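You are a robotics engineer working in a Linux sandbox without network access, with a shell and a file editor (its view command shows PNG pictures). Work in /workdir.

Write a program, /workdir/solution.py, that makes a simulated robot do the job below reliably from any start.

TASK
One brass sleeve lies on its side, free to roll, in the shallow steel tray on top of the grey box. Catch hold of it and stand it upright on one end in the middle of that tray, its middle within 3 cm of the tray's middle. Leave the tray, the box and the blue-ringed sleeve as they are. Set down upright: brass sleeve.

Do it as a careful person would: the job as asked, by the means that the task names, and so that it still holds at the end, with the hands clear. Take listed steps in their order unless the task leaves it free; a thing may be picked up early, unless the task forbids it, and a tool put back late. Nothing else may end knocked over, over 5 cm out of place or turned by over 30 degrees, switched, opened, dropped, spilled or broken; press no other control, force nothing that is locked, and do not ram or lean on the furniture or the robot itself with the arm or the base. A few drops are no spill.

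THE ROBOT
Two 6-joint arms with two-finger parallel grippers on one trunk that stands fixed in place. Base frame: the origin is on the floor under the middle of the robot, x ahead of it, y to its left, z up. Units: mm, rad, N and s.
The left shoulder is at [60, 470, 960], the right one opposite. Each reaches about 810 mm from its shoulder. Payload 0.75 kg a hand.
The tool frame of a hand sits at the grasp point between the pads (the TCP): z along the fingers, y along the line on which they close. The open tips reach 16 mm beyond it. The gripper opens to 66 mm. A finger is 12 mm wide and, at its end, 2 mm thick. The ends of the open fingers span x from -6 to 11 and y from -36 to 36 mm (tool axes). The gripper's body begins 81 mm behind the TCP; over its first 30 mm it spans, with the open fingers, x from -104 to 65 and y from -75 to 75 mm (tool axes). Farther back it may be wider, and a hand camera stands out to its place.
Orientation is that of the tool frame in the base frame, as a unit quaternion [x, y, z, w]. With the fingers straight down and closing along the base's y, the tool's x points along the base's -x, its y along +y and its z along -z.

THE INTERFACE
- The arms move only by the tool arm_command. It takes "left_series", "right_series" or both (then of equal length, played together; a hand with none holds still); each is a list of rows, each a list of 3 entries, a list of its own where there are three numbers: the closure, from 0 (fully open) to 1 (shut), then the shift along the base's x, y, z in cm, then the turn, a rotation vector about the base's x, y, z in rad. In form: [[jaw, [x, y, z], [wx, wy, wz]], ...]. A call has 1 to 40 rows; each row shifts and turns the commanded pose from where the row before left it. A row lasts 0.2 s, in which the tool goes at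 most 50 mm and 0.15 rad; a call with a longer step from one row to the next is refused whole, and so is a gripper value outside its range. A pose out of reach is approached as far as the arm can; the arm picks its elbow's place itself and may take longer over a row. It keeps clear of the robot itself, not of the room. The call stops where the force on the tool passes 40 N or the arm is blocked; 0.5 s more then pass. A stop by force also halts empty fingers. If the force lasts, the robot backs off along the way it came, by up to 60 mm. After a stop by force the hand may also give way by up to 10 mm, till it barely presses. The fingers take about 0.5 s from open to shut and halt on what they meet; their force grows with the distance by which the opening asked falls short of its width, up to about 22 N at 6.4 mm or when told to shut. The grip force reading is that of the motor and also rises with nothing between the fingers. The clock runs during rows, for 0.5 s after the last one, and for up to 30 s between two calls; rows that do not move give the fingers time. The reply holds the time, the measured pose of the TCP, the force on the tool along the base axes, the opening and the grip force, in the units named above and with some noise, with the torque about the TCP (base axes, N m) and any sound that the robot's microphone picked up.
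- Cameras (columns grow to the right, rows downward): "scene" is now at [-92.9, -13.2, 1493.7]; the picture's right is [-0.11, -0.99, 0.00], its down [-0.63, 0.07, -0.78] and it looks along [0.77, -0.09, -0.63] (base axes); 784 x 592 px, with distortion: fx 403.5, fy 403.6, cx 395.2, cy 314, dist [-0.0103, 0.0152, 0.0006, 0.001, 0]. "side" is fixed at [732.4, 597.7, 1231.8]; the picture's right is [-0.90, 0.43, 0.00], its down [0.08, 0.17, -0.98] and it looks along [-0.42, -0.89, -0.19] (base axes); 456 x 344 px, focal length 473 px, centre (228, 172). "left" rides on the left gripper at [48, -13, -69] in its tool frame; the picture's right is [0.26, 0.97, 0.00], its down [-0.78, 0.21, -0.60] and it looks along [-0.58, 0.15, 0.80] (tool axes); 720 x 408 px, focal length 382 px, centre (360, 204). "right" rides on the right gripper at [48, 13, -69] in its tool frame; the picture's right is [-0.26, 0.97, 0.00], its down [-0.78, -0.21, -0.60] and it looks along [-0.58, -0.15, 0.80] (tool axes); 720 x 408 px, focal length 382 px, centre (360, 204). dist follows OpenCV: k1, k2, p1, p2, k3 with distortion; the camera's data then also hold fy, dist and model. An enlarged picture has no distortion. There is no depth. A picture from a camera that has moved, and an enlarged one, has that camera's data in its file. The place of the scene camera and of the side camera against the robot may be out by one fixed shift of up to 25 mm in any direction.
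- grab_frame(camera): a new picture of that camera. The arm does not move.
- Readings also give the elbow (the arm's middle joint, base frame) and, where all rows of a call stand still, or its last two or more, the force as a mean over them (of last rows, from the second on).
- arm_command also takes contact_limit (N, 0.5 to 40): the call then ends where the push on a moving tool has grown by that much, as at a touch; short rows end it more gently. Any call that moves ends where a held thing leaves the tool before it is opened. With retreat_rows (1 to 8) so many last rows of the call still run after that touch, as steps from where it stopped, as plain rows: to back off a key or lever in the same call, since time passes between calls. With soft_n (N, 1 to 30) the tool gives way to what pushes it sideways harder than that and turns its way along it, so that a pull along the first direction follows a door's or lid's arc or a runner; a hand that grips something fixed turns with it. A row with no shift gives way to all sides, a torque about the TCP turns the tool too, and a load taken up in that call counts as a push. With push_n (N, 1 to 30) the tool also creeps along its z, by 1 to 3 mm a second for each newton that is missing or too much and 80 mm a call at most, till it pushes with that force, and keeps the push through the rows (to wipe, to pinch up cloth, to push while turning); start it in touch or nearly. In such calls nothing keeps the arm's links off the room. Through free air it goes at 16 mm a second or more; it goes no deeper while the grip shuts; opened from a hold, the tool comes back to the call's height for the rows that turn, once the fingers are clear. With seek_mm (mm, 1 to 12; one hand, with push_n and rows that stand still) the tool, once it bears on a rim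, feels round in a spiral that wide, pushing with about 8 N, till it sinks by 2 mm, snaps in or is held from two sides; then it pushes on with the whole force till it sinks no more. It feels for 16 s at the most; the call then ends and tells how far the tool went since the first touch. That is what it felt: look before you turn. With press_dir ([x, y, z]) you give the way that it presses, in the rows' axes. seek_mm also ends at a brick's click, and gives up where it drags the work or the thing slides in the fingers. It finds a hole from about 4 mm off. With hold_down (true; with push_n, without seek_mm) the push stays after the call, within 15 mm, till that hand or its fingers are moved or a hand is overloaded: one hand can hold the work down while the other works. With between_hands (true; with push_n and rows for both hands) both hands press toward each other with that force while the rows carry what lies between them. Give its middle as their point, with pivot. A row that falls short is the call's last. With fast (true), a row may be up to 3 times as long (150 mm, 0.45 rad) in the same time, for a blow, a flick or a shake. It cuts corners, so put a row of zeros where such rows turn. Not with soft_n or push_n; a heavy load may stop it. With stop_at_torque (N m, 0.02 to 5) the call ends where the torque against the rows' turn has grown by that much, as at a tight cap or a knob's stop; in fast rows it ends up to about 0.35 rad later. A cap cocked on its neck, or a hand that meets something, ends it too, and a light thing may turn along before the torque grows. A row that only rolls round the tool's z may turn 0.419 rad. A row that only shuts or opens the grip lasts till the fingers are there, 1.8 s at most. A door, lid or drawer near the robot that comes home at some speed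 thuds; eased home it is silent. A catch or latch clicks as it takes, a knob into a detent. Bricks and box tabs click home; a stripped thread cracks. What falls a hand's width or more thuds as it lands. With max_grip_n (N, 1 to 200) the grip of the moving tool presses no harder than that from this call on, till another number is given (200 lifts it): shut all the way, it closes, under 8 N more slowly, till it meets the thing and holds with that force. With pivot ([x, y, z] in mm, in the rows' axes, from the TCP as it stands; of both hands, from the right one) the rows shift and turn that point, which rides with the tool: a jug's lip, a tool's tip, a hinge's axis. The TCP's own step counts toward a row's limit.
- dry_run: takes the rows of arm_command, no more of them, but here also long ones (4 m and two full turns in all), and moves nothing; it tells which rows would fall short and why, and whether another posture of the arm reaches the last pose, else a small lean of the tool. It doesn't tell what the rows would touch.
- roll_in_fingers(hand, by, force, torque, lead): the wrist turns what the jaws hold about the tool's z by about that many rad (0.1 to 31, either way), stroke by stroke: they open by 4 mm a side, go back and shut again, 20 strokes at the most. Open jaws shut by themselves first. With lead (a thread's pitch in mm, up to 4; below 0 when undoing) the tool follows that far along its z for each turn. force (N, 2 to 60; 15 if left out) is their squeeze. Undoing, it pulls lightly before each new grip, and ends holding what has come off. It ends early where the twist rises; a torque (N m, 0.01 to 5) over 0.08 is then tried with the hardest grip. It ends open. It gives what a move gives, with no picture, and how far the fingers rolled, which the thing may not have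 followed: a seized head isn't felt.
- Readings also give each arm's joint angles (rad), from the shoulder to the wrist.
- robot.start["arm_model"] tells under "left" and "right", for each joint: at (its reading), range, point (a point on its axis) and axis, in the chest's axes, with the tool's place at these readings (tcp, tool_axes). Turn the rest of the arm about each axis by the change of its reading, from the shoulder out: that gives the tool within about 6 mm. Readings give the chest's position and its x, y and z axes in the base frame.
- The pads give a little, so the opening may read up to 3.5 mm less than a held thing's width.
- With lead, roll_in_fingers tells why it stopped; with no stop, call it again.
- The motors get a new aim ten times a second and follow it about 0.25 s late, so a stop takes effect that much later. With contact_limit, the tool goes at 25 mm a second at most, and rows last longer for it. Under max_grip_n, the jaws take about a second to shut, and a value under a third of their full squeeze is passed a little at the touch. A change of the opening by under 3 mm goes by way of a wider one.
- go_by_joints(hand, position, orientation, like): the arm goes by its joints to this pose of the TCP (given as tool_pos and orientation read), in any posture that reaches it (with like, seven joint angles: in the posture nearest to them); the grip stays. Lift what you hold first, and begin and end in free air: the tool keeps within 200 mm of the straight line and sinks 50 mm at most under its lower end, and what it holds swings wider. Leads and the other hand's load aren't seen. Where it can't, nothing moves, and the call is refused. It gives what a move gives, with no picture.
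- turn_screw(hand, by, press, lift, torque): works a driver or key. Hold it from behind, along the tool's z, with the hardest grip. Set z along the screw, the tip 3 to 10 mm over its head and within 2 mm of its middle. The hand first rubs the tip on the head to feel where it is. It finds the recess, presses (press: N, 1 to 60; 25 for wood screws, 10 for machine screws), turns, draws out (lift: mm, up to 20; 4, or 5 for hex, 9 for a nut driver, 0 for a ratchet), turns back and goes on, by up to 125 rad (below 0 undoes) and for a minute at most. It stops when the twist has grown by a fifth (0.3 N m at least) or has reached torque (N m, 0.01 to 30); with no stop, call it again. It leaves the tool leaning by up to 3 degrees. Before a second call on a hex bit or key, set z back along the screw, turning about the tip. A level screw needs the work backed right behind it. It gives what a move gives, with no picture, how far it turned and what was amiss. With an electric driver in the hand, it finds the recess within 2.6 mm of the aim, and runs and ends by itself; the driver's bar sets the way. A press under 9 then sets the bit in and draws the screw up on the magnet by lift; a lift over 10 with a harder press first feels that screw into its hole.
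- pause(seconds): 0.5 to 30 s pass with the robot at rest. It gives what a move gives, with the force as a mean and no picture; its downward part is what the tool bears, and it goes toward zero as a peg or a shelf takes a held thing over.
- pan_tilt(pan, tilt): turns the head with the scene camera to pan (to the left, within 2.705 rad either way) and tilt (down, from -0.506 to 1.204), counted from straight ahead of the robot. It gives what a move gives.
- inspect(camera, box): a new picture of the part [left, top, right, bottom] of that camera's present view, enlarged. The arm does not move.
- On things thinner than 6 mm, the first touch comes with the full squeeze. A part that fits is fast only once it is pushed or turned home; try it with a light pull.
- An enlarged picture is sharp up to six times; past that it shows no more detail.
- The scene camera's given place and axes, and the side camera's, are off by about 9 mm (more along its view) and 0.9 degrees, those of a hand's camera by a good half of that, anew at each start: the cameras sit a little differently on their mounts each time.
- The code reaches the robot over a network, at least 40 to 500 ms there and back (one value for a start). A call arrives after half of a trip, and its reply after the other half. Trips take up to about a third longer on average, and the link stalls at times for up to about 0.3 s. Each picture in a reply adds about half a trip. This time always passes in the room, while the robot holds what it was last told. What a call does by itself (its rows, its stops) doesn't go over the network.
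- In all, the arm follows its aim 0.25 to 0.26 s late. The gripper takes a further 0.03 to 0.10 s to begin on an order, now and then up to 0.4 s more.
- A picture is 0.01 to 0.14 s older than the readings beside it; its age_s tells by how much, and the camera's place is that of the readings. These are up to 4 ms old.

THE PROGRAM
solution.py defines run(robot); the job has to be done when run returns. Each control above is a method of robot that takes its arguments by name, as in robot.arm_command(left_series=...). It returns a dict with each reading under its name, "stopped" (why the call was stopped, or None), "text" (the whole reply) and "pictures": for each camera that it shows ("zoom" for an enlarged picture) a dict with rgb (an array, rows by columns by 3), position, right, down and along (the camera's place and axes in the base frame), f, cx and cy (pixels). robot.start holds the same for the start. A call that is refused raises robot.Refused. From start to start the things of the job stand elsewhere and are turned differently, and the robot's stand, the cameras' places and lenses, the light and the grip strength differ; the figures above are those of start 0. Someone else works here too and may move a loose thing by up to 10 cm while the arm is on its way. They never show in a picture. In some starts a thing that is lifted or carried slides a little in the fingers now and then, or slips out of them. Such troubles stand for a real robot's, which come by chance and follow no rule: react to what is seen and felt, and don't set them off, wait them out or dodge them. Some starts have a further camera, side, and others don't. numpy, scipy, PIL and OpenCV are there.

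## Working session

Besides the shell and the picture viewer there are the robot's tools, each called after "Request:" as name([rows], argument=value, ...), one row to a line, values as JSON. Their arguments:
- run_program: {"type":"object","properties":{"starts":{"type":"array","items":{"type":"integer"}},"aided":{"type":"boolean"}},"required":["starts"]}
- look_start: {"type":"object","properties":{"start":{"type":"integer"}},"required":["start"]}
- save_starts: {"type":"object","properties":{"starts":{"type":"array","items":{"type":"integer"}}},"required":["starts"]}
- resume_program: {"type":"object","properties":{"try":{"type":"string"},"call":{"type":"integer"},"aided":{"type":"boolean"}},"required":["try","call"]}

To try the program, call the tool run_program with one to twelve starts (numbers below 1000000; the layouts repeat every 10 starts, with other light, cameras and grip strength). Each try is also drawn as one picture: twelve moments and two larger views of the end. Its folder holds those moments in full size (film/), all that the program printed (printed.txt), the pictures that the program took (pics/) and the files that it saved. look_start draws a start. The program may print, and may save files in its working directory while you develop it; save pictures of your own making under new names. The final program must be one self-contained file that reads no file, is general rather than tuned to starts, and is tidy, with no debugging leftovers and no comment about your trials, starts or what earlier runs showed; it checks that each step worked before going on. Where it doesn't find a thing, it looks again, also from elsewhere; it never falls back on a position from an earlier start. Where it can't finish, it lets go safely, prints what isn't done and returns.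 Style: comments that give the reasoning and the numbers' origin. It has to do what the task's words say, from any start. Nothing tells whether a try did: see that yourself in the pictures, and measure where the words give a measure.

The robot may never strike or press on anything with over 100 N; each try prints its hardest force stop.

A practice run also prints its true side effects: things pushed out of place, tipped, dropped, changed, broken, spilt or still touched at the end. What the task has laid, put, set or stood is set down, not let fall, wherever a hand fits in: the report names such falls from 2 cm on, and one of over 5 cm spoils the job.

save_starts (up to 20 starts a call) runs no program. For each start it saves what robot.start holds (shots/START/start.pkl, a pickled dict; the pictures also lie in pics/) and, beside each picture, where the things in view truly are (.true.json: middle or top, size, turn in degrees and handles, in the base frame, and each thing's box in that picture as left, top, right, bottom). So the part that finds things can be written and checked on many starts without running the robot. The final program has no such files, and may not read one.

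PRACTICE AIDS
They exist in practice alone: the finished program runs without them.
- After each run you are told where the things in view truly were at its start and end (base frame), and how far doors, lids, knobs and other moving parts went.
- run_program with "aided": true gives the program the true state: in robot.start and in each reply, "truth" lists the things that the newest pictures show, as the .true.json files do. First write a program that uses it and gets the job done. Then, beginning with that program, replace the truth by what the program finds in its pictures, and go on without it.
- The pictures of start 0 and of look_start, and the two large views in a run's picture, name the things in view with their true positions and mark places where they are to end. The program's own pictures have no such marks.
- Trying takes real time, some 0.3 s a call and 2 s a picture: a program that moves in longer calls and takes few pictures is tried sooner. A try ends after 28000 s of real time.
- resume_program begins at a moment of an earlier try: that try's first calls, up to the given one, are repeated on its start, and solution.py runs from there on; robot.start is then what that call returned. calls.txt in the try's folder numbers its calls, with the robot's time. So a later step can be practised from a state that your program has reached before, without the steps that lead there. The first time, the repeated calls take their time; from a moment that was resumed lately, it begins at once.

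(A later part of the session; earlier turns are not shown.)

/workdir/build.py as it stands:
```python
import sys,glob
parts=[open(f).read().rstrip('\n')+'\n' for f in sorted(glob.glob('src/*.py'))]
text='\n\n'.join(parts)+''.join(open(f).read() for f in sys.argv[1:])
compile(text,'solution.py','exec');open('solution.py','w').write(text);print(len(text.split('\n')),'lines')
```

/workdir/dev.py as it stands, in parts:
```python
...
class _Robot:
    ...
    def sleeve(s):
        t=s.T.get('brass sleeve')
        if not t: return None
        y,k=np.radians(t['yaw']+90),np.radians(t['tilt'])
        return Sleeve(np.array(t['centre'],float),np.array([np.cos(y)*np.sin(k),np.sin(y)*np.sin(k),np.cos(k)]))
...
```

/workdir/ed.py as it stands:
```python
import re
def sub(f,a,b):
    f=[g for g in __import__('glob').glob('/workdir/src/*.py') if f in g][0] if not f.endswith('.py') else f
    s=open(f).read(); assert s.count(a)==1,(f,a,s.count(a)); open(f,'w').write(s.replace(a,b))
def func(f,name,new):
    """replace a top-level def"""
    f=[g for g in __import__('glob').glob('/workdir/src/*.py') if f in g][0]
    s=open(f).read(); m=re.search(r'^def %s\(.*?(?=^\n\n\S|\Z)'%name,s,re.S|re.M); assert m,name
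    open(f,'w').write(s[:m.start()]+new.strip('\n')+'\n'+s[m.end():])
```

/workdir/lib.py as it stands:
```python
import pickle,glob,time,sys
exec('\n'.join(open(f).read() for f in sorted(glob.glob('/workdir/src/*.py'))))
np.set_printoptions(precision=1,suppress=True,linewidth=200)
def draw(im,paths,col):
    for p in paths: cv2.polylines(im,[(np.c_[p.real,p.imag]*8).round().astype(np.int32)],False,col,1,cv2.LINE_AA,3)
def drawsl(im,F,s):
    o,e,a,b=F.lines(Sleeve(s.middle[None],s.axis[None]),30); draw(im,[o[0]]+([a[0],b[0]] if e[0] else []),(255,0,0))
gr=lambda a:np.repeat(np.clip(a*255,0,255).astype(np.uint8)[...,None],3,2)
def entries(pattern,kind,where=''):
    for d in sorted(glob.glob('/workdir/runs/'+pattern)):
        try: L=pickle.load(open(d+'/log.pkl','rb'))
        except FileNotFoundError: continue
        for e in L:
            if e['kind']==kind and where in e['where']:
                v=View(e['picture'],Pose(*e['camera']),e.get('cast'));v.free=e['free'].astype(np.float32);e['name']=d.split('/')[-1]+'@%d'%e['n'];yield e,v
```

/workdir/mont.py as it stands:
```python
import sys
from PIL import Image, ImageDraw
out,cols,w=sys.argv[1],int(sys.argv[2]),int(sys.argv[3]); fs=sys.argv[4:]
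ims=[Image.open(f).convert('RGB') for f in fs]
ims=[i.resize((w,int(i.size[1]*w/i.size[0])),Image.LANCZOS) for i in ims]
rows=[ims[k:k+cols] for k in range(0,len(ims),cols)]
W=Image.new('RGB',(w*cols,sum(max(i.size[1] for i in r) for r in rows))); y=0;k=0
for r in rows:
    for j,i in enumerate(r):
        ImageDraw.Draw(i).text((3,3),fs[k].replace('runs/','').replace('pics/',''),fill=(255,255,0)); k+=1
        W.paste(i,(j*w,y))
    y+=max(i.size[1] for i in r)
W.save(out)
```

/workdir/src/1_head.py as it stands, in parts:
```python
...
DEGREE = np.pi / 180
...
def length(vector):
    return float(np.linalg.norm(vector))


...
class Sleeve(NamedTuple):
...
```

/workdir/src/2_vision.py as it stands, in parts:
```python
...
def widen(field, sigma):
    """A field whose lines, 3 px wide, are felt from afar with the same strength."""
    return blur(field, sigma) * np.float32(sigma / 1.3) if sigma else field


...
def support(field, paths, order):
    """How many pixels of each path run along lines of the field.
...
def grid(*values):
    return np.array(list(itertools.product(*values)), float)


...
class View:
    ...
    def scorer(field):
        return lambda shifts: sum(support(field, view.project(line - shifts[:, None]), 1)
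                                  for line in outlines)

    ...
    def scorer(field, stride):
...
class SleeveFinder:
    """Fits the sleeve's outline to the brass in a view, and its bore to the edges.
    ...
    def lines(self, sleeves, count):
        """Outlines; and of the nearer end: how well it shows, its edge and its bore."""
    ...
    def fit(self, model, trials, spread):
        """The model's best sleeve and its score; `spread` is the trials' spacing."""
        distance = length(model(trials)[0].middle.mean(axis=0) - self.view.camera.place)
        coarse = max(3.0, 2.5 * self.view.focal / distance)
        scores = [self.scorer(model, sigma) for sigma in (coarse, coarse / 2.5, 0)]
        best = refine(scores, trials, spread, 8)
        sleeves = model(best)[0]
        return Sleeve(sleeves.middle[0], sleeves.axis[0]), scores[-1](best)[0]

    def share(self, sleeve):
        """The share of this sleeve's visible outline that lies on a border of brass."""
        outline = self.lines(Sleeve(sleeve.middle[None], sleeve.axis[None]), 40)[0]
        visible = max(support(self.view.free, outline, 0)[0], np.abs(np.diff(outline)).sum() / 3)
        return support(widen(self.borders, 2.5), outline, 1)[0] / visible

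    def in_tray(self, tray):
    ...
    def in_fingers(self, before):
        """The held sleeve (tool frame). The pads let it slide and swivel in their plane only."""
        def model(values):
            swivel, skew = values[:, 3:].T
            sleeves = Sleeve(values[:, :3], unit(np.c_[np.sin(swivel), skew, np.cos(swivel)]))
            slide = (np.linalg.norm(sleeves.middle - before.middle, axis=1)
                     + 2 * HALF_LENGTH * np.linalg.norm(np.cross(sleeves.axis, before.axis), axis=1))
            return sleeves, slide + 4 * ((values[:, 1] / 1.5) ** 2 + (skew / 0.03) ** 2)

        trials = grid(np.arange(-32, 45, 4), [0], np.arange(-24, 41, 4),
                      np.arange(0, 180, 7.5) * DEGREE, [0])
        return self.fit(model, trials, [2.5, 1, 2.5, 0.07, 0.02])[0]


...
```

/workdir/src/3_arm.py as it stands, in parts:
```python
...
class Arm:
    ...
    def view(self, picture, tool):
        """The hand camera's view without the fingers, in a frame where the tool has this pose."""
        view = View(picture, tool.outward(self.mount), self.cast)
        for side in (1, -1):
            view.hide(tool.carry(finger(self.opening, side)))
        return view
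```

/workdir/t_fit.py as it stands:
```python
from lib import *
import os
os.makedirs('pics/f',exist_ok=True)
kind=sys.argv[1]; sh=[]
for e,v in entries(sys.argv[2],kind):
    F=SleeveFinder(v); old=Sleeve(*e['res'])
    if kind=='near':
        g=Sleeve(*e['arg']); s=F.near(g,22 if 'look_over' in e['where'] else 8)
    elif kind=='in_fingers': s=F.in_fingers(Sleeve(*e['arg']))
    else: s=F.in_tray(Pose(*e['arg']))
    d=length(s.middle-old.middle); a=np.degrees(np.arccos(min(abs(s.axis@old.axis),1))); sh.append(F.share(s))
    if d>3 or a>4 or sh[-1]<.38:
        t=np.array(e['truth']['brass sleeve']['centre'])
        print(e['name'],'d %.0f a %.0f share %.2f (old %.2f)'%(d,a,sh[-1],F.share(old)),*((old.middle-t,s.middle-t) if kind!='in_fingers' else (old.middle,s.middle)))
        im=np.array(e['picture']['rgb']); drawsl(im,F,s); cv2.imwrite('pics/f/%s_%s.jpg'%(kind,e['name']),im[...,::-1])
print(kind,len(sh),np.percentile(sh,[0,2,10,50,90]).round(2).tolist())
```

View /workdir/pics/m.png

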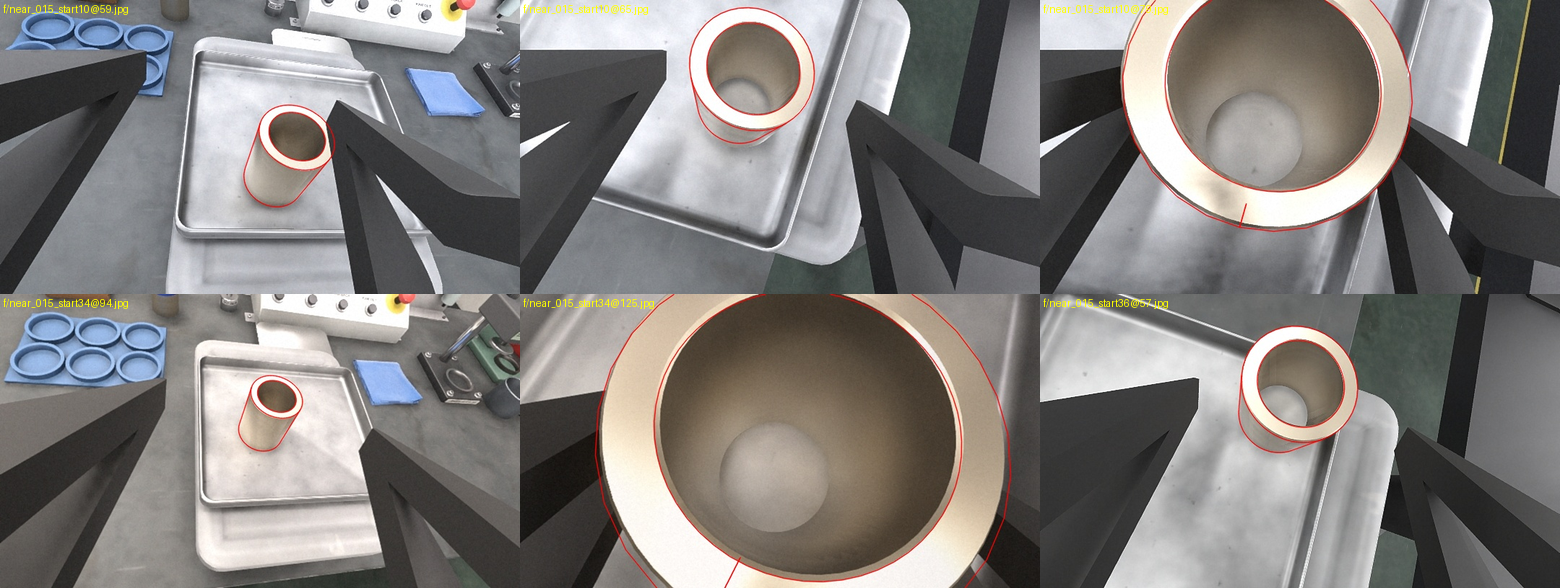

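```bash
cd /workdir && python - <<'E'
from ed import *
sub('vision','''        """The share of this sleeve's visible outline that lies on a border of brass."""
        outline = self.lines(Sleeve(sleeve.middle[None], sleeve.axis[None]), 40)[0]
        visible = max(support(self.view.free, outline, 0)[0], np.abs(np.diff(outline)).sum() / 3)
        return support(widen(self.borders, 2.5), outline, 1)[0] / visible
''','''        """How much of its visible outline lies on a border of brass, and of its bore on an edge."""
        def share_of(line, field, order):
            visible = max(support(self.view.free, line, 0)[0], np.abs(np.diff(line)).sum() / 3)
            return support(widen(field, 2.5), line, order)[0] / visible

        outline, (end_shows,), _, bore = self.lines(Sleeve(*np.array(sleeve)[:, None]), 40)
        return np.average([share_of(outline, self.borders, 1), share_of(bore, self.edges, 2)],
                          weights=[1, end_shows])
''')
E
cat > t_sh.py <<'E'
from lib import *
kind=sys.argv[1]; sh=[]
for e,v in entries(sys.argv[2],kind):
    F=SleeveFinder(v); s=Sleeve(*e['res'])
    o,es,ee,b=F.lines(Sleeve(s.middle[None],s.axis[None]),40)
    vis=lambda l:max(support(v.free,l,0)[0],np.abs(np.diff(l)).sum()/3)
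    B=widen(F.borders,2.5);E=widen(F.edges,2.5)
    sh.append(F.share(s))
    if sh[-1]<.42: print(e['name'],'es %.2f'%es[0],'share %.2f outline %.2f bore %.2f'%(sh[-1],support(B,o,1)[0]/vis(o),support(E,b,2)[0]/vis(b)))
print(kind,len(sh),np.percentile(sh,[0,2,10,50,90]).round(2).tolist())
E
nproc; for k in near in_tray in_fingers; do python t_sh.py $k '01[23]*' > o_$k.txt 2>&1 & done; wait; cat o_near.txt o_in_tray.txt o_in_fingers.txt
```

```text
2
near 92 [0.44, 0.47, 0.6, 0.66, 0.72]
012_start9@46 es 1.00 share 0.24 outline 0.27 bore 0.21
013_start27@8 es 0.00 share 0.14 outline 0.14 bore 0.28
013_start29@5 es 1.00 share 0.37 outline 0.50 bore 0.24
in_tray 39 [0.14, 0.22, 0.44, 0.5, 0.59]
012_start9@25 es 0.00 share 0.41 outline 0.41 bore 0.14
013_start29@26 es 1.00 share 0.13 outline 0.13 bore 0.14
in_fingers 46 [0.13, 0.38, 0.49, 0.6, 0.74]
```

```bash
cd /workdir && rm -rf pics/f; (python t_fit.py in_tray '01[2345]*' > o1.txt 2>&1 &  python t_fit.py in_fingers '01[2345]*' > o2.txt 2>&1; wait); cat o1.txt o2.txt; ls pics/f
```

```text
012_start9@46 d 1 a 0 share 0.23 (old 0.24) [ 158.7   -7.4 -109.6] [ 159.6   -7.4 -109.6]
013_start27@8 d 43 a 83 share 0.14 (old 0.14) [ 486.3  175.2 -197.6] [ 526.2  191.6 -197.6]
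013_start29@5 d 0 a 0 share 0.37 (old 0.37) [ 33.1  -2.8 -18.2] [ 33.1  -2.8 -18.2]
014_start37@50 d 38 a 90 share 0.11 (old 0.06) [ 391.6  161.7 -158.5] [ 355.4  153.3 -151.8]
015_start29@5 d 0 a 1 share 0.36 (old 0.36) [ 33.1  -2.8 -18.1] [ 33.   -2.9 -18.1]
in_tray 100 [0.11, 0.23, 0.44, 0.49, 0.58]
012_start9@29 d 5 a 10 share 0.28 (old 0.48) [24.   0.5  0.8] [24.5  0.5  5.7]
013_start29@26 d 2 a 1 share 0.09 (old 0.13) [ 6.1 -0.3 16.9] [ 7.2 -0.1 15.3]
014_start36@74 d 2 a 6 share 0.48 (old 0.44) [-8.7 -0.1 10.9] [-7.4 -1.2 12.1]
015_start10@85 d 3 a 8 share 0.55 (old 0.44) [-14.3   0.5   7.3] [-17.    0.3   5.7]
015_start10@88 d 14 a 22 share 0.50 (old 0.24) [-13.9  -0.   -7.3] [-16.3   0.5   6.3]
015_start34@133 d 7 a 3 share 0.30 (old 0.41) [-13.9   0.   -2.4] [-17.7   0.9   3.4]
015_start36@71 d 2 a 4 share 0.49 (old 0.44) [-10.8  -0.    9.5] [-10.   -1.2   9.9]
015_start36@73 d 2 a 4 share 0.39 (old 0.49) [-10.4  -0.2  10.5] [-8.4 -0.4 11.1]
in_fingers 84 [0.09, 0.3, 0.46, 0.59, 0.71]
in_fingers_012_start9@29.jpg
in_fingers_013_start29@26.jpg
in_fingers_014_start36@74.jpg
in_fingers_015_start10@85.jpg
in_fingers_015_start10@88.jpg
in_fingers_015_start34@133.jpg
in_fingers_015_start36@71.jpg
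in_fingers_015_start36@73.jpg
in_tray_012_start9@46.jpg
in_tray_013_start27@8.jpg
in_tray_013_start29@5.jpg
in_tray_014_start37@50.jpg
in_tray_015_start29@5.jpg
```

```bash
cd /workdir && python mont.py pics/m.png 3 520 pics/f/in_tray_012_start9@46.jpg pics/f/in_tray_013_start29@5.jpg pics/f/in_tray_013_start27@8.jpg pics/f/in_fingers_012_start9@29.jpg pics/f/in_fingers_013_start29@26.jpg pics/f/in_fingers_015_start34@133.jpg
```

```text
(no output)
```

View /workdir/pics/m.png

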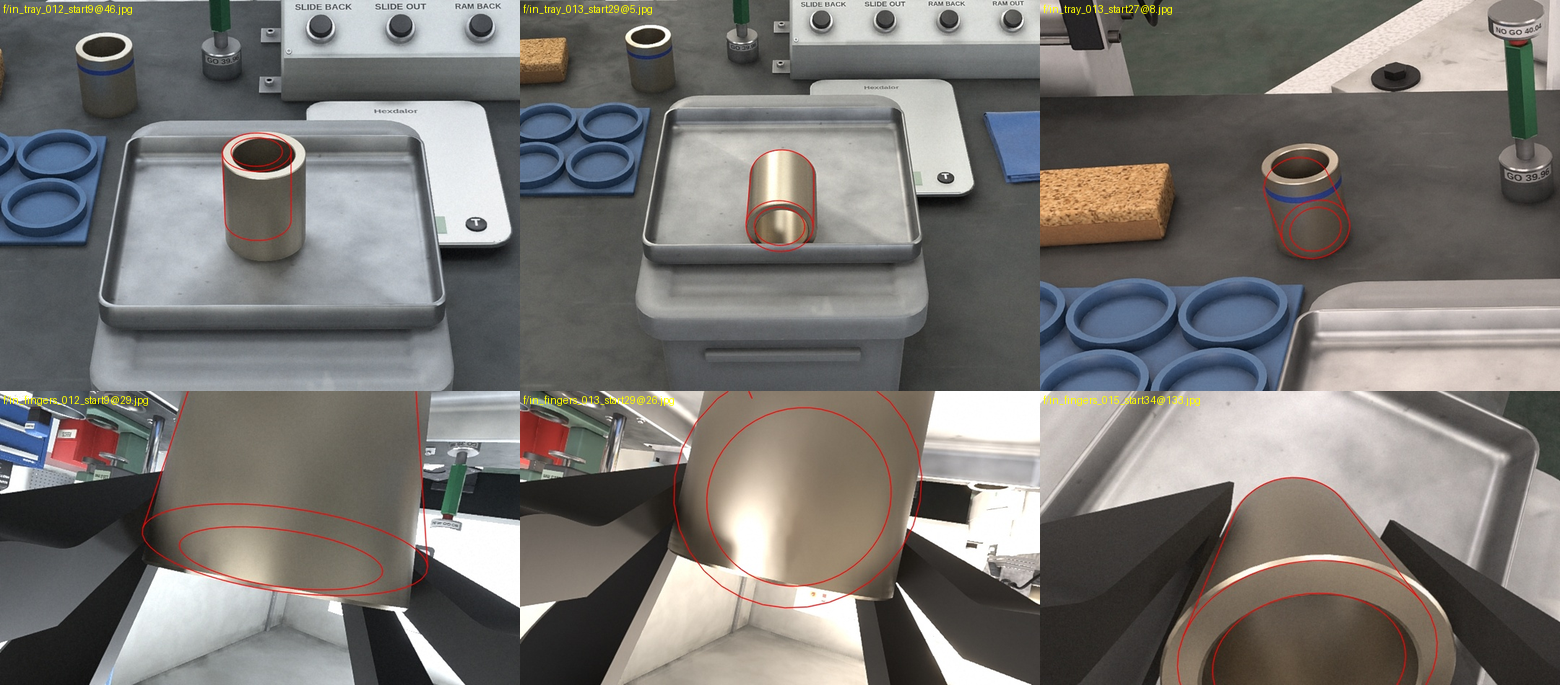

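```bash
cd /workdir && cat > t_x.py <<'E'
from lib import *
ims=[]
for pat,n in (('012_start9',29),('013_start29',26),('015_start34',133)):
  for e,v in entries(pat,'in_fingers'):
    if e['n']!=n: continue
    F=SleeveFinder(v); before=Sleeve(*e['arg']); old=Sleeve(*e['res']); new=F.in_fingers(before)
    print(e['name'])
    for nm,s in (('before',before),('old',old),('new',new)):
        S=Sleeve(s.middle[None],s.axis[None]); 
        slide=length(s.middle-before.middle)+67*length(np.cross(s.axis,before.axis))
        print(' ',nm,s.middle,'sw %.0f skew %.3f'%(np.degrees(np.arctan2(s.axis[0],s.axis[2])),s.axis[1]),[round(float(F.scorer(lambda p:(S,0),sg)(None)[0])) for sg in (12,5,0)],'slide %.0f'%slide)
    im=np.array(e['picture']['rgb']); drawsl(im,F,old); 
    ims.append(np.hstack([im,gr(np.abs(F.borders))]))
cv2.imwrite('pics/m.png',np.vstack(ims)[...,::-1])
E
python t_x.py
```

```text
012_start9@29
  before [24.7  0.4  1.6] sw 44 skew 0.008 [565, 458, 242] slide 0
  old [24.   0.5  0.8] sw 44 skew 0.016 [551, 455, 294] slide 2
  new [24.5  0.5  5.7] sw 33 skew 0.009 [557, 401, 197] slide 16
013_start29@26
  before [8.7 0.2 5.1] sw 51 skew 0.007 [103, 41, 8] slide 0
  old [ 6.1 -0.3 16.9] sw 166 skew 0.022 [428, 225, 133] slide 73
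  new [ 7.2 -0.1 15.3] sw 167 skew 0.015 [506, 378, 155] slide 71
015_start34@133
  before [-9.6  1.3 10.6] sw 132 skew -0.032 [103, 55, 11] slide 0
  old [-13.9   0.   -2.4] sw 164 skew 0.008 [477, 359, 359] slide 49
  new [-17.7   0.9   3.4] sw 167 skew 0.022 [475, 334, 243] slide 49
```

View /workdir/pics/m.png

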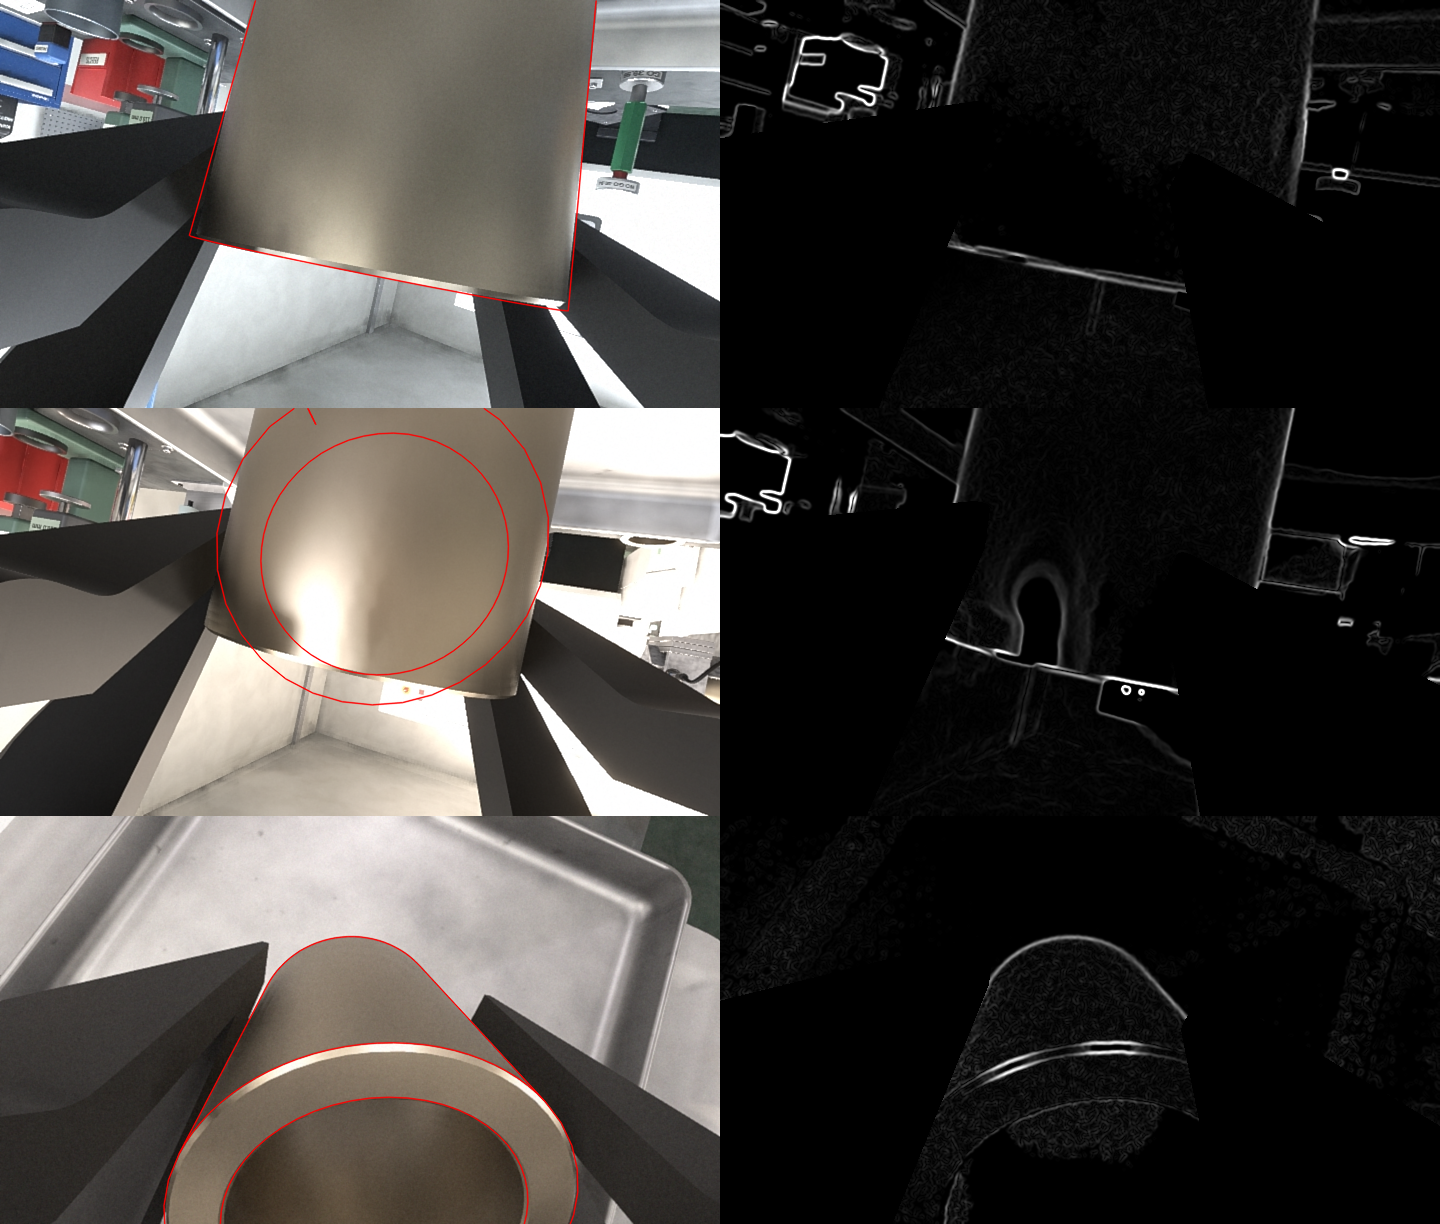

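```bash
cd /workdir && python - <<'E'
from ed import *
sub('vision','''        """How much of its visible outline lies on a border of brass, and of its bore on an edge."""
''','''        """The share of this sleeve's visible outline that lies on a border of brass.

        Seen end-on, the glare of its end leaves little colour; the bore's edge then helps out.
        """
''')
sub('vision','''        return np.average([share_of(outline, self.borders, 1), share_of(bore, self.edges, 2)],
                          weights=[1, end_shows])
''','''        outer, inner = share_of(outline, self.borders, 1), share_of(bore, self.edges, 2)
        return max(outer, (outer + end_shows * inner) / (1 + end_shows))
''')
sub('vision','''        trials = grid(np.arange(-32, 45, 4), [0], np.arange(-24, 41, 4),
                      np.arange(0, 180, 7.5) * DEGREE, [0])
        return self.fit(model, trials, [2.5, 1, 2.5, 0.07, 0.02])[0]
''','''        # From so near, a blurred picture fits many swivels: each range gets its own search.
        xs, zs = np.arange(-32, 45, 4), np.arange(-24, 41, 4)
        fits = [self.fit(model, grid(xs, [0], zs, swivels, [0]), [2.5, 1, 2.5, 0.07, 0.02])
                for swivels in np.split(np.arange(0, 180, 7.5) * DEGREE, 4)]
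        return max(fits, key=lambda fit: fit[1])[0]
''')
E
time python t_x.py
```

```text
012_start9@29
  before [24.7  0.4  1.6] sw 44 skew 0.008 [565, 458, 242] slide 0
  old [24.   0.5  0.8] sw 44 skew 0.016 [551, 455, 294] slide 2
  new [24.7  0.4  1.1] sw 47 skew -0.004 [559, 484, 306] slide 4
013_start29@26
  before [8.7 0.2 5.1] sw 51 skew 0.007 [103, 41, 8] slide 0
  old [ 6.1 -0.3 16.9] sw 166 skew 0.022 [428, 225, 133] slide 73
  new [24.1  0.6  2.3] sw 53 skew -0.018 [447, 403, 330] slide 18
015_start34@133
  before [-9.6  1.3 10.6] sw 132 skew -0.032 [103, 55, 11] slide 0
  old [-13.9   0.   -2.4] sw 164 skew 0.008 [477, 359, 359] slide 49
  new [-16.6   0.3   6.3] sw 162 skew 0.006 [467, 357, 230] slide 42
real	0m5.397s
user	0m5.424s
sys	0m0.144s
```

```bash
cd /workdir && sed -i 's/best = refine(scores, trials, spread, 8)/best = refine(scores, trials, spread, 16)/' src/2_vision.py && time python t_x.py | grep new; sed -i 's/best = refine(scores, trials, spread, 16)/best = refine(scores, trials, spread, 8)/' src/2_vision.py; rm -rf pics/f;  python t_fit.py in_fingers '01[2345]*'; python build.py dev.py
```

```text
  new [24.5  0.4  1. ] sw 46 skew -0.001 [557, 481, 307] slide 3
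  new [24.2  0.6  2.3] sw 53 skew -0.018 [447, 403, 329] slide 19
  new [-15.5  -0.5   4. ] sw -18 skew 0.027 [425, 338, 245] slide 42
013_start29@26 d 23 a 67 share 0.46 (old 0.13) [ 6.1 -0.3 16.9] [24.1  0.6  2.3]
014_start36@74 d 2 a 5 share 0.47 (old 0.50) [-8.7 -0.1 10.9] [-8.  -0.1 12.4]
015_start10@23 d 1 a 11 share 0.57 (old 0.60) [10.   0.4  5.4] [10.4  0.4  6.3]
015_start10@85 d 4 a 10 share 0.55 (old 0.50) [-14.3   0.5   7.3] [-17.4   0.1   5.3]
015_start10@88 d 13 a 20 share 0.47 (old 0.24) [-13.9  -0.   -7.3] [-17.1   0.5   5.5]
015_start34@133 d 9 a 2 share 0.33 (old 0.41) [-13.9   0.   -2.4] [-16.6   0.3   6.3]
015_start36@73 d 1 a 4 share 0.52 (old 0.52) [-10.4  -0.2  10.5] [-11.2   0.3   9.4]
in_fingers 84 [0.33, 0.42, 0.47, 0.59, 0.71]
1174 lines
real	0m7.665s
user	0m7.667s
sys	0m0.184s
```

```bash
cd /workdir && sed -i "s/for pat,n in .*/for pat,n in (('015_start10',23),):/; s/drawsl(im,F,old); /im2=im.copy(); drawsl(im,F,old); drawsl(im2,F,new)/; s/gr(np.abs(F.borders))/im2/" t_x.py && python t_x.py
```

```text
015_start10@23
  before [11.3  0.2  4.8] sw 47 skew -0.001 [588, 416, 150] slide 0
  old [10.   0.4  5.4] sw 39 skew 0.015 [622, 480, 327] slide 12
  new [10.4  0.4  6.3] sw 49 skew 0.002 [627, 482, 370] slide 4
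```

View /workdir/pics/m.png

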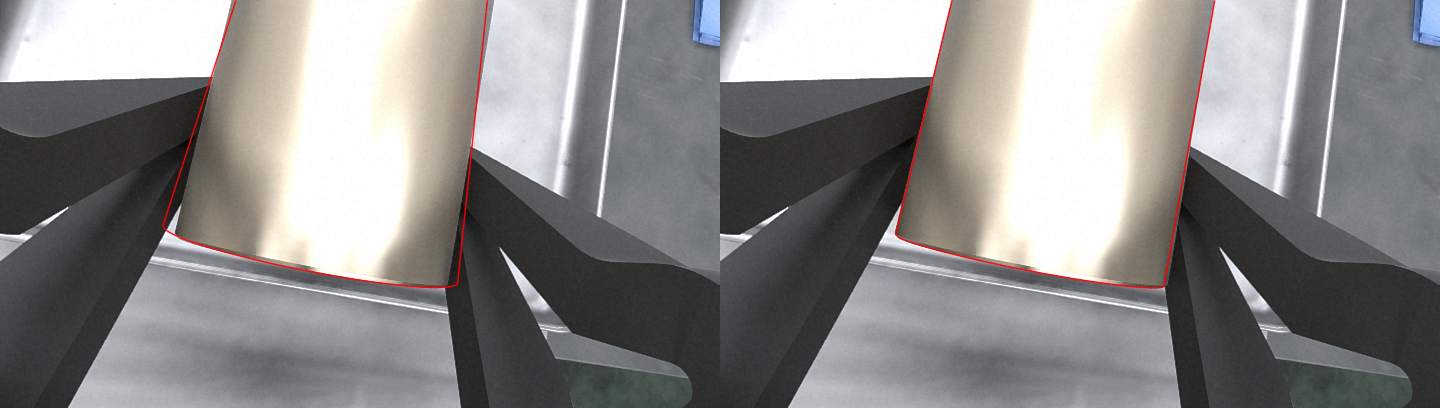

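Request:
run_program(starts=[20,21,22,23,24,25,26,27,28,29], aided=true)

```text
start 20: the program ran to its end; ended at 130 s after 64 calls; force stops 1, the hardest at 40 N; side effects: none; picture: runs/016_start20/film.png
truly, at the start (base frame, mm): brass sleeve middle [515.0, 19.0, 1010.0], turned -90.0 degrees; blank tray top [570.0, 19.0, 983.0], turned -90.0 degrees; steel tray middle [570.0, 19.0, 990.0], turned -90.0 degrees; box lid middle [570.0, 19.0, 967.0], turned 0.0 degrees; shipping box middle [570.0, 19.0, 911.0], turned 0.0 degrees
truly, at the end (base frame, mm): brass sleeve middle [567.0, 21.0, 1017.0], turned 67.0 degrees; blank tray top [570.0, 19.0, 983.0], turned -90.0 degrees; steel tray middle [570.0, 19.0, 990.0], turned -90.0 degrees; box lid middle [570.0, 19.0, 967.0], turned 0.0 degrees
truly, parts that move: parts scale tare button slides from 0 (shut) to 2 (open) mm: -0 at the start, -0 to -0 on the way, -0 at the end; slide back button slides from 0 (shut) to 4 (open) mm: -0 at the start, -0 to -0 on the way, -0 at the end
@62 IN_TRAY [569.5  10.6 991.7] tilt 1 yaw -13 rel [-0.9  2.  33.5] relerr [ 2.1 -0.  -0.5] share 0.69 TRUE [-3.  2. 34.] tilt 0 err [  2.5 -10.4 -25.3] 1.1s
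    @63 TRAY [621.9 216.5 974.5] err [ 51.9 197.5  -8.5] turn [ 0.   0.4 -1.3] share 0.32 0.9s
    @63 IN_TRAY [ 717.4  241.3 1000.5] tilt 90 yaw -87 rel [94.7 27.  26.7] relerr [97.7 25.  -7.3] share 0.38 TRUE [-3.  2. 34.] tilt 0 err [150.4 220.3 -16.5] 0.8s
The sleeve stands 2 mm from the tray's middle.
Done.
END [-3.  2. 34.] tilt 0.0

start 21: the program ran to its end; ended at 97 s after 54 calls; force stops 0; side effects: none; picture: runs/016_start21/film.png
truly, at the start (base frame, mm): brass sleeve middle [434.0, 0.0, 1010.0], turned -90.0 degrees; blank tray top [489.0, 0.0, 983.0], turned -90.0 degrees; steel tray middle [489.0, 0.0, 990.0], turned -90.0 degrees; box lid middle [489.0, 0.0, 967.0], turned 0.0 degrees; shipping box middle [489.0, 0.0, 911.0], turned 0.0 degrees
truly, at the end (base frame, mm): brass sleeve middle [490.0, 0.0, 1017.0], turned 77.0 degrees; blank tray top [489.0, 0.0, 983.0], turned -90.0 degrees; steel tray middle [489.0, 0.0, 990.0], turned -90.0 degrees; box lid middle [489.0, 0.0, 967.0], turned 0.0 degrees; shipping box middle [489.0, 0.0, 911.0], turned 0.0 degrees
truly, parts that move: parts scale tare button slides from 0 (shut) to 2 (open) mm: -0 at the start, -0 to -0 on the way, -0 at the end; slide back button slides from 0 (shut) to 4 (open) mm: -0 at the start, -0 to -0 on the way, -0 at the end
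] err [-23.   -5.2  -9.1] turn [-0.5 -0.5 -0.1] share 0.42 1.0s
    @51 TRAY [465.8  -5.3 974.1] err [-23.2  -5.3  -8.9] turn [-0.5 -0.5 -0.1] share 0.42 1.2s
    @51 TRAY [466.1  -5.2 973.8] err [-22.9  -5.2  -9.2] turn [-0.5 -0.6 -0.1] share 0.42 1.2s
    @51 IN_TRAY [ 466.3   -4.8 1007.3] tilt 1 yaw -42 rel [ 0.5  0.2 33.5] relerr [-0.5  0.2 -0.5] share 0.57 TRUE [ 1.  0. 34.] tilt 0 err [-23.7  -4.8  -9.7] 1.0s
The sleeve stands 1 mm from the tray's middle.
Done.
END [ 1.  0. 34.] tilt 0.0

start 22: the program ran to its end; ended at 99 s after 60 calls; force stops 4, the hardest at 40 N; side effects: none; picture: runs/016_start22/film.png
truly, at the start (base frame, mm): brass sleeve middle [465.0, 6.0, 1010.0], turned -90.0 degrees; blank tray top [520.0, 6.0, 983.0], turned -90.0 degrees; steel tray middle [520.0, 6.0, 990.0], turned -90.0 degrees; box lid middle [520.0, 6.0, 967.0], turned 0.0 degrees; shipping box middle [520.0, 6.0, 911.0], turned 0.0 degrees
truly, at the end (base frame, mm): brass sleeve middle [516.0, 5.0, 1017.0], turned 103.0 degrees; blank tray top [520.0, 6.0, 983.0], turned -90.0 degrees; steel tray middle [520.0, 6.0, 990.0], turned -90.0 degrees; box lid middle [520.0, 6.0, 967.0], turned 0.0 degrees; shipping box middle [520.0, 6.0, 911.0], turned 0.0 degrees
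truly, parts that move: parts scale tare button slides from 0 (shut) to 2 (open) mm: -0 at the start, -0 to -0 on the way, -0 at the end; slide back button slides from 0 (shut) to 4 (open) mm: -0 at the start, -0 to -0 on the way, -0 at the end
3.6] err [-61.8 -28.   60.6] turn [-0.1 -0.   0.3] share 0.34 1.1s
    @58 TRAY [525.7  -9.6 979.1] err [  5.7 -15.6  -3.9] turn [0.2 0.  0.4] share 0.60 1.1s
    @58 TRAY [525.7  -9.6 979.1] err [  5.7 -15.6  -3.9] turn [ 0.2 -0.   0.4] share 0.60 1.1s
    @58 IN_TRAY [ 520.6  -11.1 1012.6] tilt 0 yaw -90 rel [-5.1 -1.4 33.5] relerr [-1.1 -0.4 -0.5] share 0.59 TRUE [-4. -1. 34.] tilt 0 err [  4.6 -16.1  -4.4] 1.0s
The sleeve stands 5 mm from the tray's middle.
Done.
END [-4. -1. 34.] tilt 0.0

start 23: the program ran to its end; ended at 94 s after 52 calls; force stops 0; side effects: none; picture: runs/016_start23/film.png
truly, at the start (base frame, mm): brass sleeve middle [465.0, -34.0, 1010.0], turned -90.0 degrees; blank tray top [520.0, -34.0, 983.0], turned -90.0 degrees; steel tray middle [520.0, -34.0, 990.0], turned -90.0 degrees; box lid middle [520.0, -34.0, 967.0], turned 0.0 degrees; shipping box middle [520.0, -34.0, 911.0], turned 0.0 degrees
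truly, at the end (base frame, mm): brass sleeve middle [520.0, -41.0, 1017.0], turned 102.0 degrees; blank tray top [520.0, -34.0, 983.0], turned -90.0 degrees; steel tray middle [520.0, -34.0, 990.0], turned -90.0 degrees; box lid middle [520.0, -34.0, 967.0], turned 0.0 degrees; shipping box middle [520.0, -34.0, 911.0], turned 0.0 degrees
truly, parts that move: parts scale tare button slides from 0 (shut) to 2 (open) mm: -0 at the start, -0 to -0 on the way, -0 at the end; slide back button slides from 0 (shut) to 4 (open) mm: -0 at the start, -0 to -0 on the way, -0 at the end; slide out button slides from 0 (shut) to 4 (open) mm: -0 at the start, -0 to -0 on the way, -0 at the end; ram back button slides from 0 (shut) to 4 (open) mm: -0 at the start, -0 to -0 on the way, -0 at the end
.  1039.6] err [-79.8  -1.   56.6] turn [0.5 0.3 0.3] share 0.38 0.9s
    @51 TRAY [501.7 -25.  978. ] err [-18.3   9.   -5. ] turn [0.7 0.5 0.4] share 0.65 1.0s
    @51 TRAY [501.9 -25.  977.9] err [-18.1   9.   -5.1] turn [0.7 0.5 0.4] share 0.65 1.2s
    @51 IN_TRAY [ 503.4  -32.  1011.3] tilt 1 yaw -56 rel [ 1.2 -6.6 33.5] relerr [ 1.2  0.4 -0.5] share 0.60 TRUE [ 0. -7. 34.] tilt 0 err [-16.6   9.   -5.7] 0.9s
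The sleeve stands 7 mm from the tray's middle.
Done.
END [ 0. -7. 34.] tilt 0.0

start 24: the program ran to its end; ended at 97 s after 53 calls; force stops 1, the hardest at 40 N; side effects: none; picture: runs/016_start24/film.png
truly, at the start (base frame, mm): brass sleeve middle [490.0, 0.0, 1010.0], turned -90.0 degrees; blank tray top [545.0, 0.0, 983.0], turned -90.0 degrees; steel tray middle [545.0, 0.0, 990.0], turned -90.0 degrees; box lid middle [545.0, 0.0, 967.0], turned 0.0 degrees; shipping box middle [545.0, 0.0, 911.0], turned 0.0 degrees
truly, at the end (base frame, mm): brass sleeve middle [547.0, 2.0, 1017.0], turned 70.0 degrees; blank tray top [545.0, 0.0, 983.0], turned -90.0 degrees; steel tray middle [545.0, 0.0, 990.0], turned -90.0 degrees; box lid middle [545.0, 0.0, 967.0], turned 0.0 degrees
truly, parts that move: parts scale tare button slides from 0 (shut) to 2 (open) mm: -0 at the start, -0 to -0 on the way, -0 at the end; slide back button slides from 0 (shut) to 4 (open) mm: -0 at the start, -0 to -0 on the way, -0 at the end; slide out button slides from 0 (shut) to 4 (open) mm: -0 at the start, -0 to -0 on the way, -0 at the end; cycle start button slides from 0 (shut) to 4 (open) mm: -0 at the start, -0 to -0 on the way, -0 at the end; ram back button slides from 0 (shut) to 4 (open) mm: -0 at the start, -0 to -0 on the way, -0 at the end
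41.5] err [-81.5   3.1  58.5] turn [0.5 0.4 1.1] share 0.30 1.5s
    @52 TRAY [542.2  21.3 968.3] err [ -2.8  21.3 -14.7] turn [ 0.5 -0.2  1. ] share 0.49 1.7s
    @52 TRAY [542.3  21.4 968.2] err [ -2.7  21.4 -14.8] turn [ 0.5 -0.2  1.1] share 0.49 1.0s
    @52 IN_TRAY [ 543.7   23.9 1001.8] tilt 1 yaw 71 rel [ 1.7  2.8 33.5] relerr [-0.3  0.8 -0.5] share 0.59 TRUE [ 2.  2. 34.] tilt 0 err [ -3.3  21.9 -15.2] 0.9s
The sleeve stands 3 mm from the tray's middle.
Done.
END [ 2.  2. 34.] tilt 0.0

start 25: the program ran to its end; ended at 165 s after 79 calls; force stops 0; side effects: none; picture: runs/016_start25/film.png
truly, at the start (base frame, mm): brass sleeve middle [515.0, 33.0, 1010.0], turned -90.0 degrees; blank tray top [570.0, 33.0, 983.0], turned -90.0 degrees; steel tray middle [570.0, 33.0, 990.0], turned -90.0 degrees; box lid middle [570.0, 33.0, 967.0], turned 0.0 degrees; shipping box middle [570.0, 33.0, 911.0], turned 0.0 degrees
truly, at the end (base frame, mm): brass sleeve middle [579.0, 31.0, 1017.0], turned -89.0 degrees; blank tray top [570.0, 33.0, 983.0], turned -90.0 degrees; steel tray middle [570.0, 33.0, 990.0], turned -90.0 degrees; box lid middle [570.0, 33.0, 967.0], turned 0.0 degrees
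truly, parts that move: parts scale tare button slides from 0 (shut) to 2 (open) mm: -0 at the start, -0 to -0 on the way, -0 at the end; slide back button slides from 0 (shut) to 4 (open) mm: -0 at the start, -0 to -0 on the way, -0 at the end; slide out button slides from 0 (shut) to 4 (open) mm: -0 at the start, -0 to -0 on the way, -0 at the end; cycle start button slides from 0 (shut) to 4 (open) mm: -0 at the start, -0 to -0 on the way, -0 at the end
9] err [-66.1 -37.3  53.9] turn [-0.7 -0.1 -1. ] share 0.36 1.1s
    @77 TRAY [574.3  10.4 974.1] err [  4.3 -22.6  -8.9] turn [-0.3  0.5 -0.7] share 0.57 1.1s
    @77 TRAY [574.3  10.4 974.2] err [  4.3 -22.6  -8.8] turn [-0.4  0.5 -0.7] share 0.57 1.1s
    @77 IN_TRAY [ 583.6    8.2 1007.6] tilt 1 yaw 36 rel [ 9.1 -2.3 33.5] relerr [ 0.1 -0.3 -0.5] share 0.63 TRUE [ 9. -2. 34.] tilt 0 err [  4.6 -22.8  -9.4] 0.9s
The sleeve stands 9 mm from the tray's middle.
Done.
END [ 9. -2. 34.] tilt 0.0

start 26: the program ran to its end; ended at 107 s after 45 calls; force stops 0; side effects: none; picture: runs/016_start26/film.png
truly, at the start (base frame, mm): brass sleeve middle [465.0, 63.0, 1010.0], turned -90.0 degrees; blank tray top [520.0, 63.0, 983.0], turned -90.0 degrees; steel tray middle [520.0, 63.0, 990.0], turned -90.0 degrees; box lid middle [520.0, 63.0, 967.0], turned 0.0 degrees; shipping box middle [520.0, 63.0, 911.0], turned 0.0 degrees
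truly, at the end (base frame, mm): brass sleeve middle [518.0, 64.0, 1017.0], turned 80.0 degrees; blank tray top [520.0, 63.0, 983.0], turned -90.0 degrees; steel tray middle [520.0, 63.0, 990.0], turned -90.0 degrees; box lid middle [520.0, 63.0, 967.0], turned 0.0 degrees; shipping box middle [520.0, 63.0, 911.0], turned 0.0 degrees
truly, parts that move: parts scale tare button slides from 0 (shut) to 2 (open) mm: -0 at the start, -0 to -0 on the way, -0 at the end; slide back button slides from 0 (shut) to 4 (open) mm: -0 at the start, -0 to -0 on the way, -0 at the end
.1] err [-66.6 -31.7  52.1] turn [-0.2  0.2 -0.7] share 0.32 1.1s
    @43 TRAY [517.2  50.9 972.4] err [ -2.8 -12.1 -10.6] turn [-0.   0.4 -0.5] share 0.54 1.0s
    @43 TRAY [517.   50.9 972.5] err [ -3.  -12.1 -10.5] turn [-0.1  0.4 -0.5] share 0.54 1.1s
    @43 IN_TRAY [ 514.8   52.1 1006. ] tilt 0 yaw 9 rel [-2.5  1.1 33.5] relerr [-0.5  0.1 -0.5] share 0.62 TRUE [-2.  1. 34.] tilt 0 err [ -3.2 -11.9 -11. ] 0.8s
The sleeve stands 3 mm from the tray's middle.
Done.
END [-2.  1. 34.] tilt 0.0

start 27: the program ran to its end; ended at 105 s after 52 calls; force stops 0; side effects: none; picture: runs/016_start27/film.png
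truly, at the start (base frame, mm): brass sleeve middle [415.0, 69.0, 1010.0], turned -90.0 degrees; blank tray top [470.0, 69.0, 983.0], turned -90.0 degrees; steel tray middle [470.0, 69.0, 990.0], turned -90.0 degrees; box lid middle [470.0, 69.0, 967.0], turned 0.0 degrees; shipping box middle [470.0, 69.0, 911.0], turned 0.0 degrees; parts scale tare button middle [629.0, -96.0, 869.0], slid to -0.0 (shut 0.0, open 2.0)
truly, at the end (base frame, mm): brass sleeve middle [471.0, 70.0, 1017.0], turned 85.0 degrees; blank tray top [470.0, 69.0, 983.0], turned -90.0 degrees; steel tray middle [470.0, 69.0, 990.0], turned -90.0 degrees; box lid middle [470.0, 69.0, 967.0], turned 0.0 degrees; shipping box middle [470.0, 69.0, 911.0], turned 0.0 degrees
truly, parts that move: parts scale tare button slides from 0 (shut) to 2 (open) mm: -0 at the start, -0 to -0 on the way, -0 at the end; slide back button slides from 0 (shut) to 4 (open) mm: -0 at the start, -0 to -0 on the way, -0 at the end
6.  1047.3] err [-66.  -23.   64.3] turn [-0.5  0.4  0.5] share 0.38 0.7s
    @50 TRAY [463.9  68.3 983.8] err [-6.1 -0.7  0.8] turn [-0.4  0.   0.6] share 0.62 0.9s
    @50 TRAY [464.   68.3 983.7] err [-6.  -0.7  0.7] turn [-0.4 -0.   0.6] share 0.62 1.2s
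    @50 IN_TRAY [ 465.2   70.  1017.3] tilt 0 yaw 89 rel [ 1.4  1.5 33.5] relerr [ 0.4  0.5 -0.5] share 0.60 TRUE [ 1.  1. 34.] tilt 0 err [-5.8  0.   0.3] 1.0s
The sleeve stands 2 mm from the tray's middle.
Done.
END [ 1.  1. 34.] tilt 0.0

start 28: the program ran to its end; ended at 84 s after 50 calls; force stops 0; side effects: none; picture: runs/016_start28/film.png
truly, at the start (base frame, mm): brass sleeve middle [515.0, 81.0, 1010.0], turned -90.0 degrees; blank tray top [570.0, 81.0, 983.0], turned -90.0 degrees; steel tray middle [570.0, 81.0, 990.0], turned -90.0 degrees; box lid middle [570.0, 81.0, 967.0], turned 0.0 degrees; shipping box middle [570.0, 81.0, 911.0], turned 0.0 degrees
truly, at the end (base frame, mm): brass sleeve middle [570.0, 83.0, 1017.0], turned 73.0 degrees; blank tray top [570.0, 81.0, 983.0], turned -90.0 degrees; steel tray middle [570.0, 81.0, 990.0], turned -90.0 degrees; box lid middle [570.0, 81.0, 967.0], turned 0.0 degrees; shipping box middle [570.0, 81.0, 911.0], turned 0.0 degrees
truly, parts that move: parts scale tare button slides from 0 (shut) to 2 (open) mm: -0 at the start, -0 to -0 on the way, -0 at the end; slide back button slides from 0 (shut) to 4 (open) mm: -0 at the start, -0 to -0 on the way, -0 at the end; slide out button slides from 0 (shut) to 4 (open) mm: -0 at the start, -0 to -0 on the way, -0 at the end
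 73.3 1055. ] err [-73.   -7.7  72. ] turn [0.1 0.1 0.7] share 0.37 1.4s
    @47 TRAY [588.1 105.8 978.2] err [18.1 24.8 -4.8] turn [-0.1 -0.5  0.4] share 0.65 1.4s
    @47 TRAY [588.2 105.8 978.2] err [18.2 24.8 -4.8] turn [-0.1 -0.5  0.4] share 0.65 1.1s
    @47 IN_TRAY [ 589.6  107.3 1011.7] tilt 0 yaw -11 rel [ 1.7  1.4 33.5] relerr [ 1.7 -0.6 -0.5] share 0.63 TRUE [ 0.  2. 34.] tilt 0 err [19.6 24.3 -5.3] 0.7s
The sleeve stands 2 mm from the tray's middle.
Done.
END [ 0.  2. 34.] tilt 0.0

start 29: the program ran to its end; ended at 99 s after 60 calls; force stops 0; side effects: none; picture: runs/016_start29/film.png
truly, at the start (base frame, mm): brass sleeve middle [515.0, 22.0, 1010.0], turned -90.0 degrees; blank tray top [570.0, 22.0, 983.0], turned -90.0 degrees; steel tray middle [570.0, 22.0, 990.0], turned -90.0 degrees; box lid middle [570.0, 22.0, 967.0], turned 0.0 degrees; shipping box middle [570.0, 22.0, 911.0], turned 0.0 degrees
truly, at the end (base frame, mm): brass sleeve middle [571.0, 24.0, 1017.0], turned 40.0 degrees; blank tray top [570.0, 22.0, 983.0], turned -90.0 degrees; steel tray middle [570.0, 22.0, 990.0], turned -90.0 degrees; box lid middle [570.0, 22.0, 967.0], turned 0.0 degrees
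truly, parts that move: parts scale tare button slides from 0 (shut) to 2 (open) mm: -0 at the start, -0 to -0 on the way, -0 at the end; slide back button slides from 0 (shut) to 4 (open) mm: -0 at the start, -0 to -0 on the way, -0 at the end; slide out button slides from 0 (shut) to 4 (open) mm: -0 at the start, -0 to -0 on the way, -0 at the end
8  17.9 987.1] err [ 3.8 -4.1  4.1] turn [ 0.7 -1.   0.4] share 0.48 0.8s
    @58 TRAY [574.1  17.9 987. ] err [ 4.1 -4.1  4. ] turn [ 0.7 -1.1  0.4] share 0.48 0.7s
    @58 TRAY [574.   17.9 987. ] err [ 4.  -4.1  4. ] turn [ 0.7 -1.   0.4] share 0.48 0.7s
    @58 IN_TRAY [ 573.5   19.6 1020.5] tilt 1 yaw 33 rel [ 0.1  2.2 33.5] relerr [-0.9  0.2 -0.5] share 0.57 TRUE [ 1.  2. 34.] tilt 0 err [ 2.5 -4.4  3.5] 0.6s
The sleeve stands 2 mm from the tray's middle.
Done.
END [ 1.  2. 34.] tilt 0.0
```

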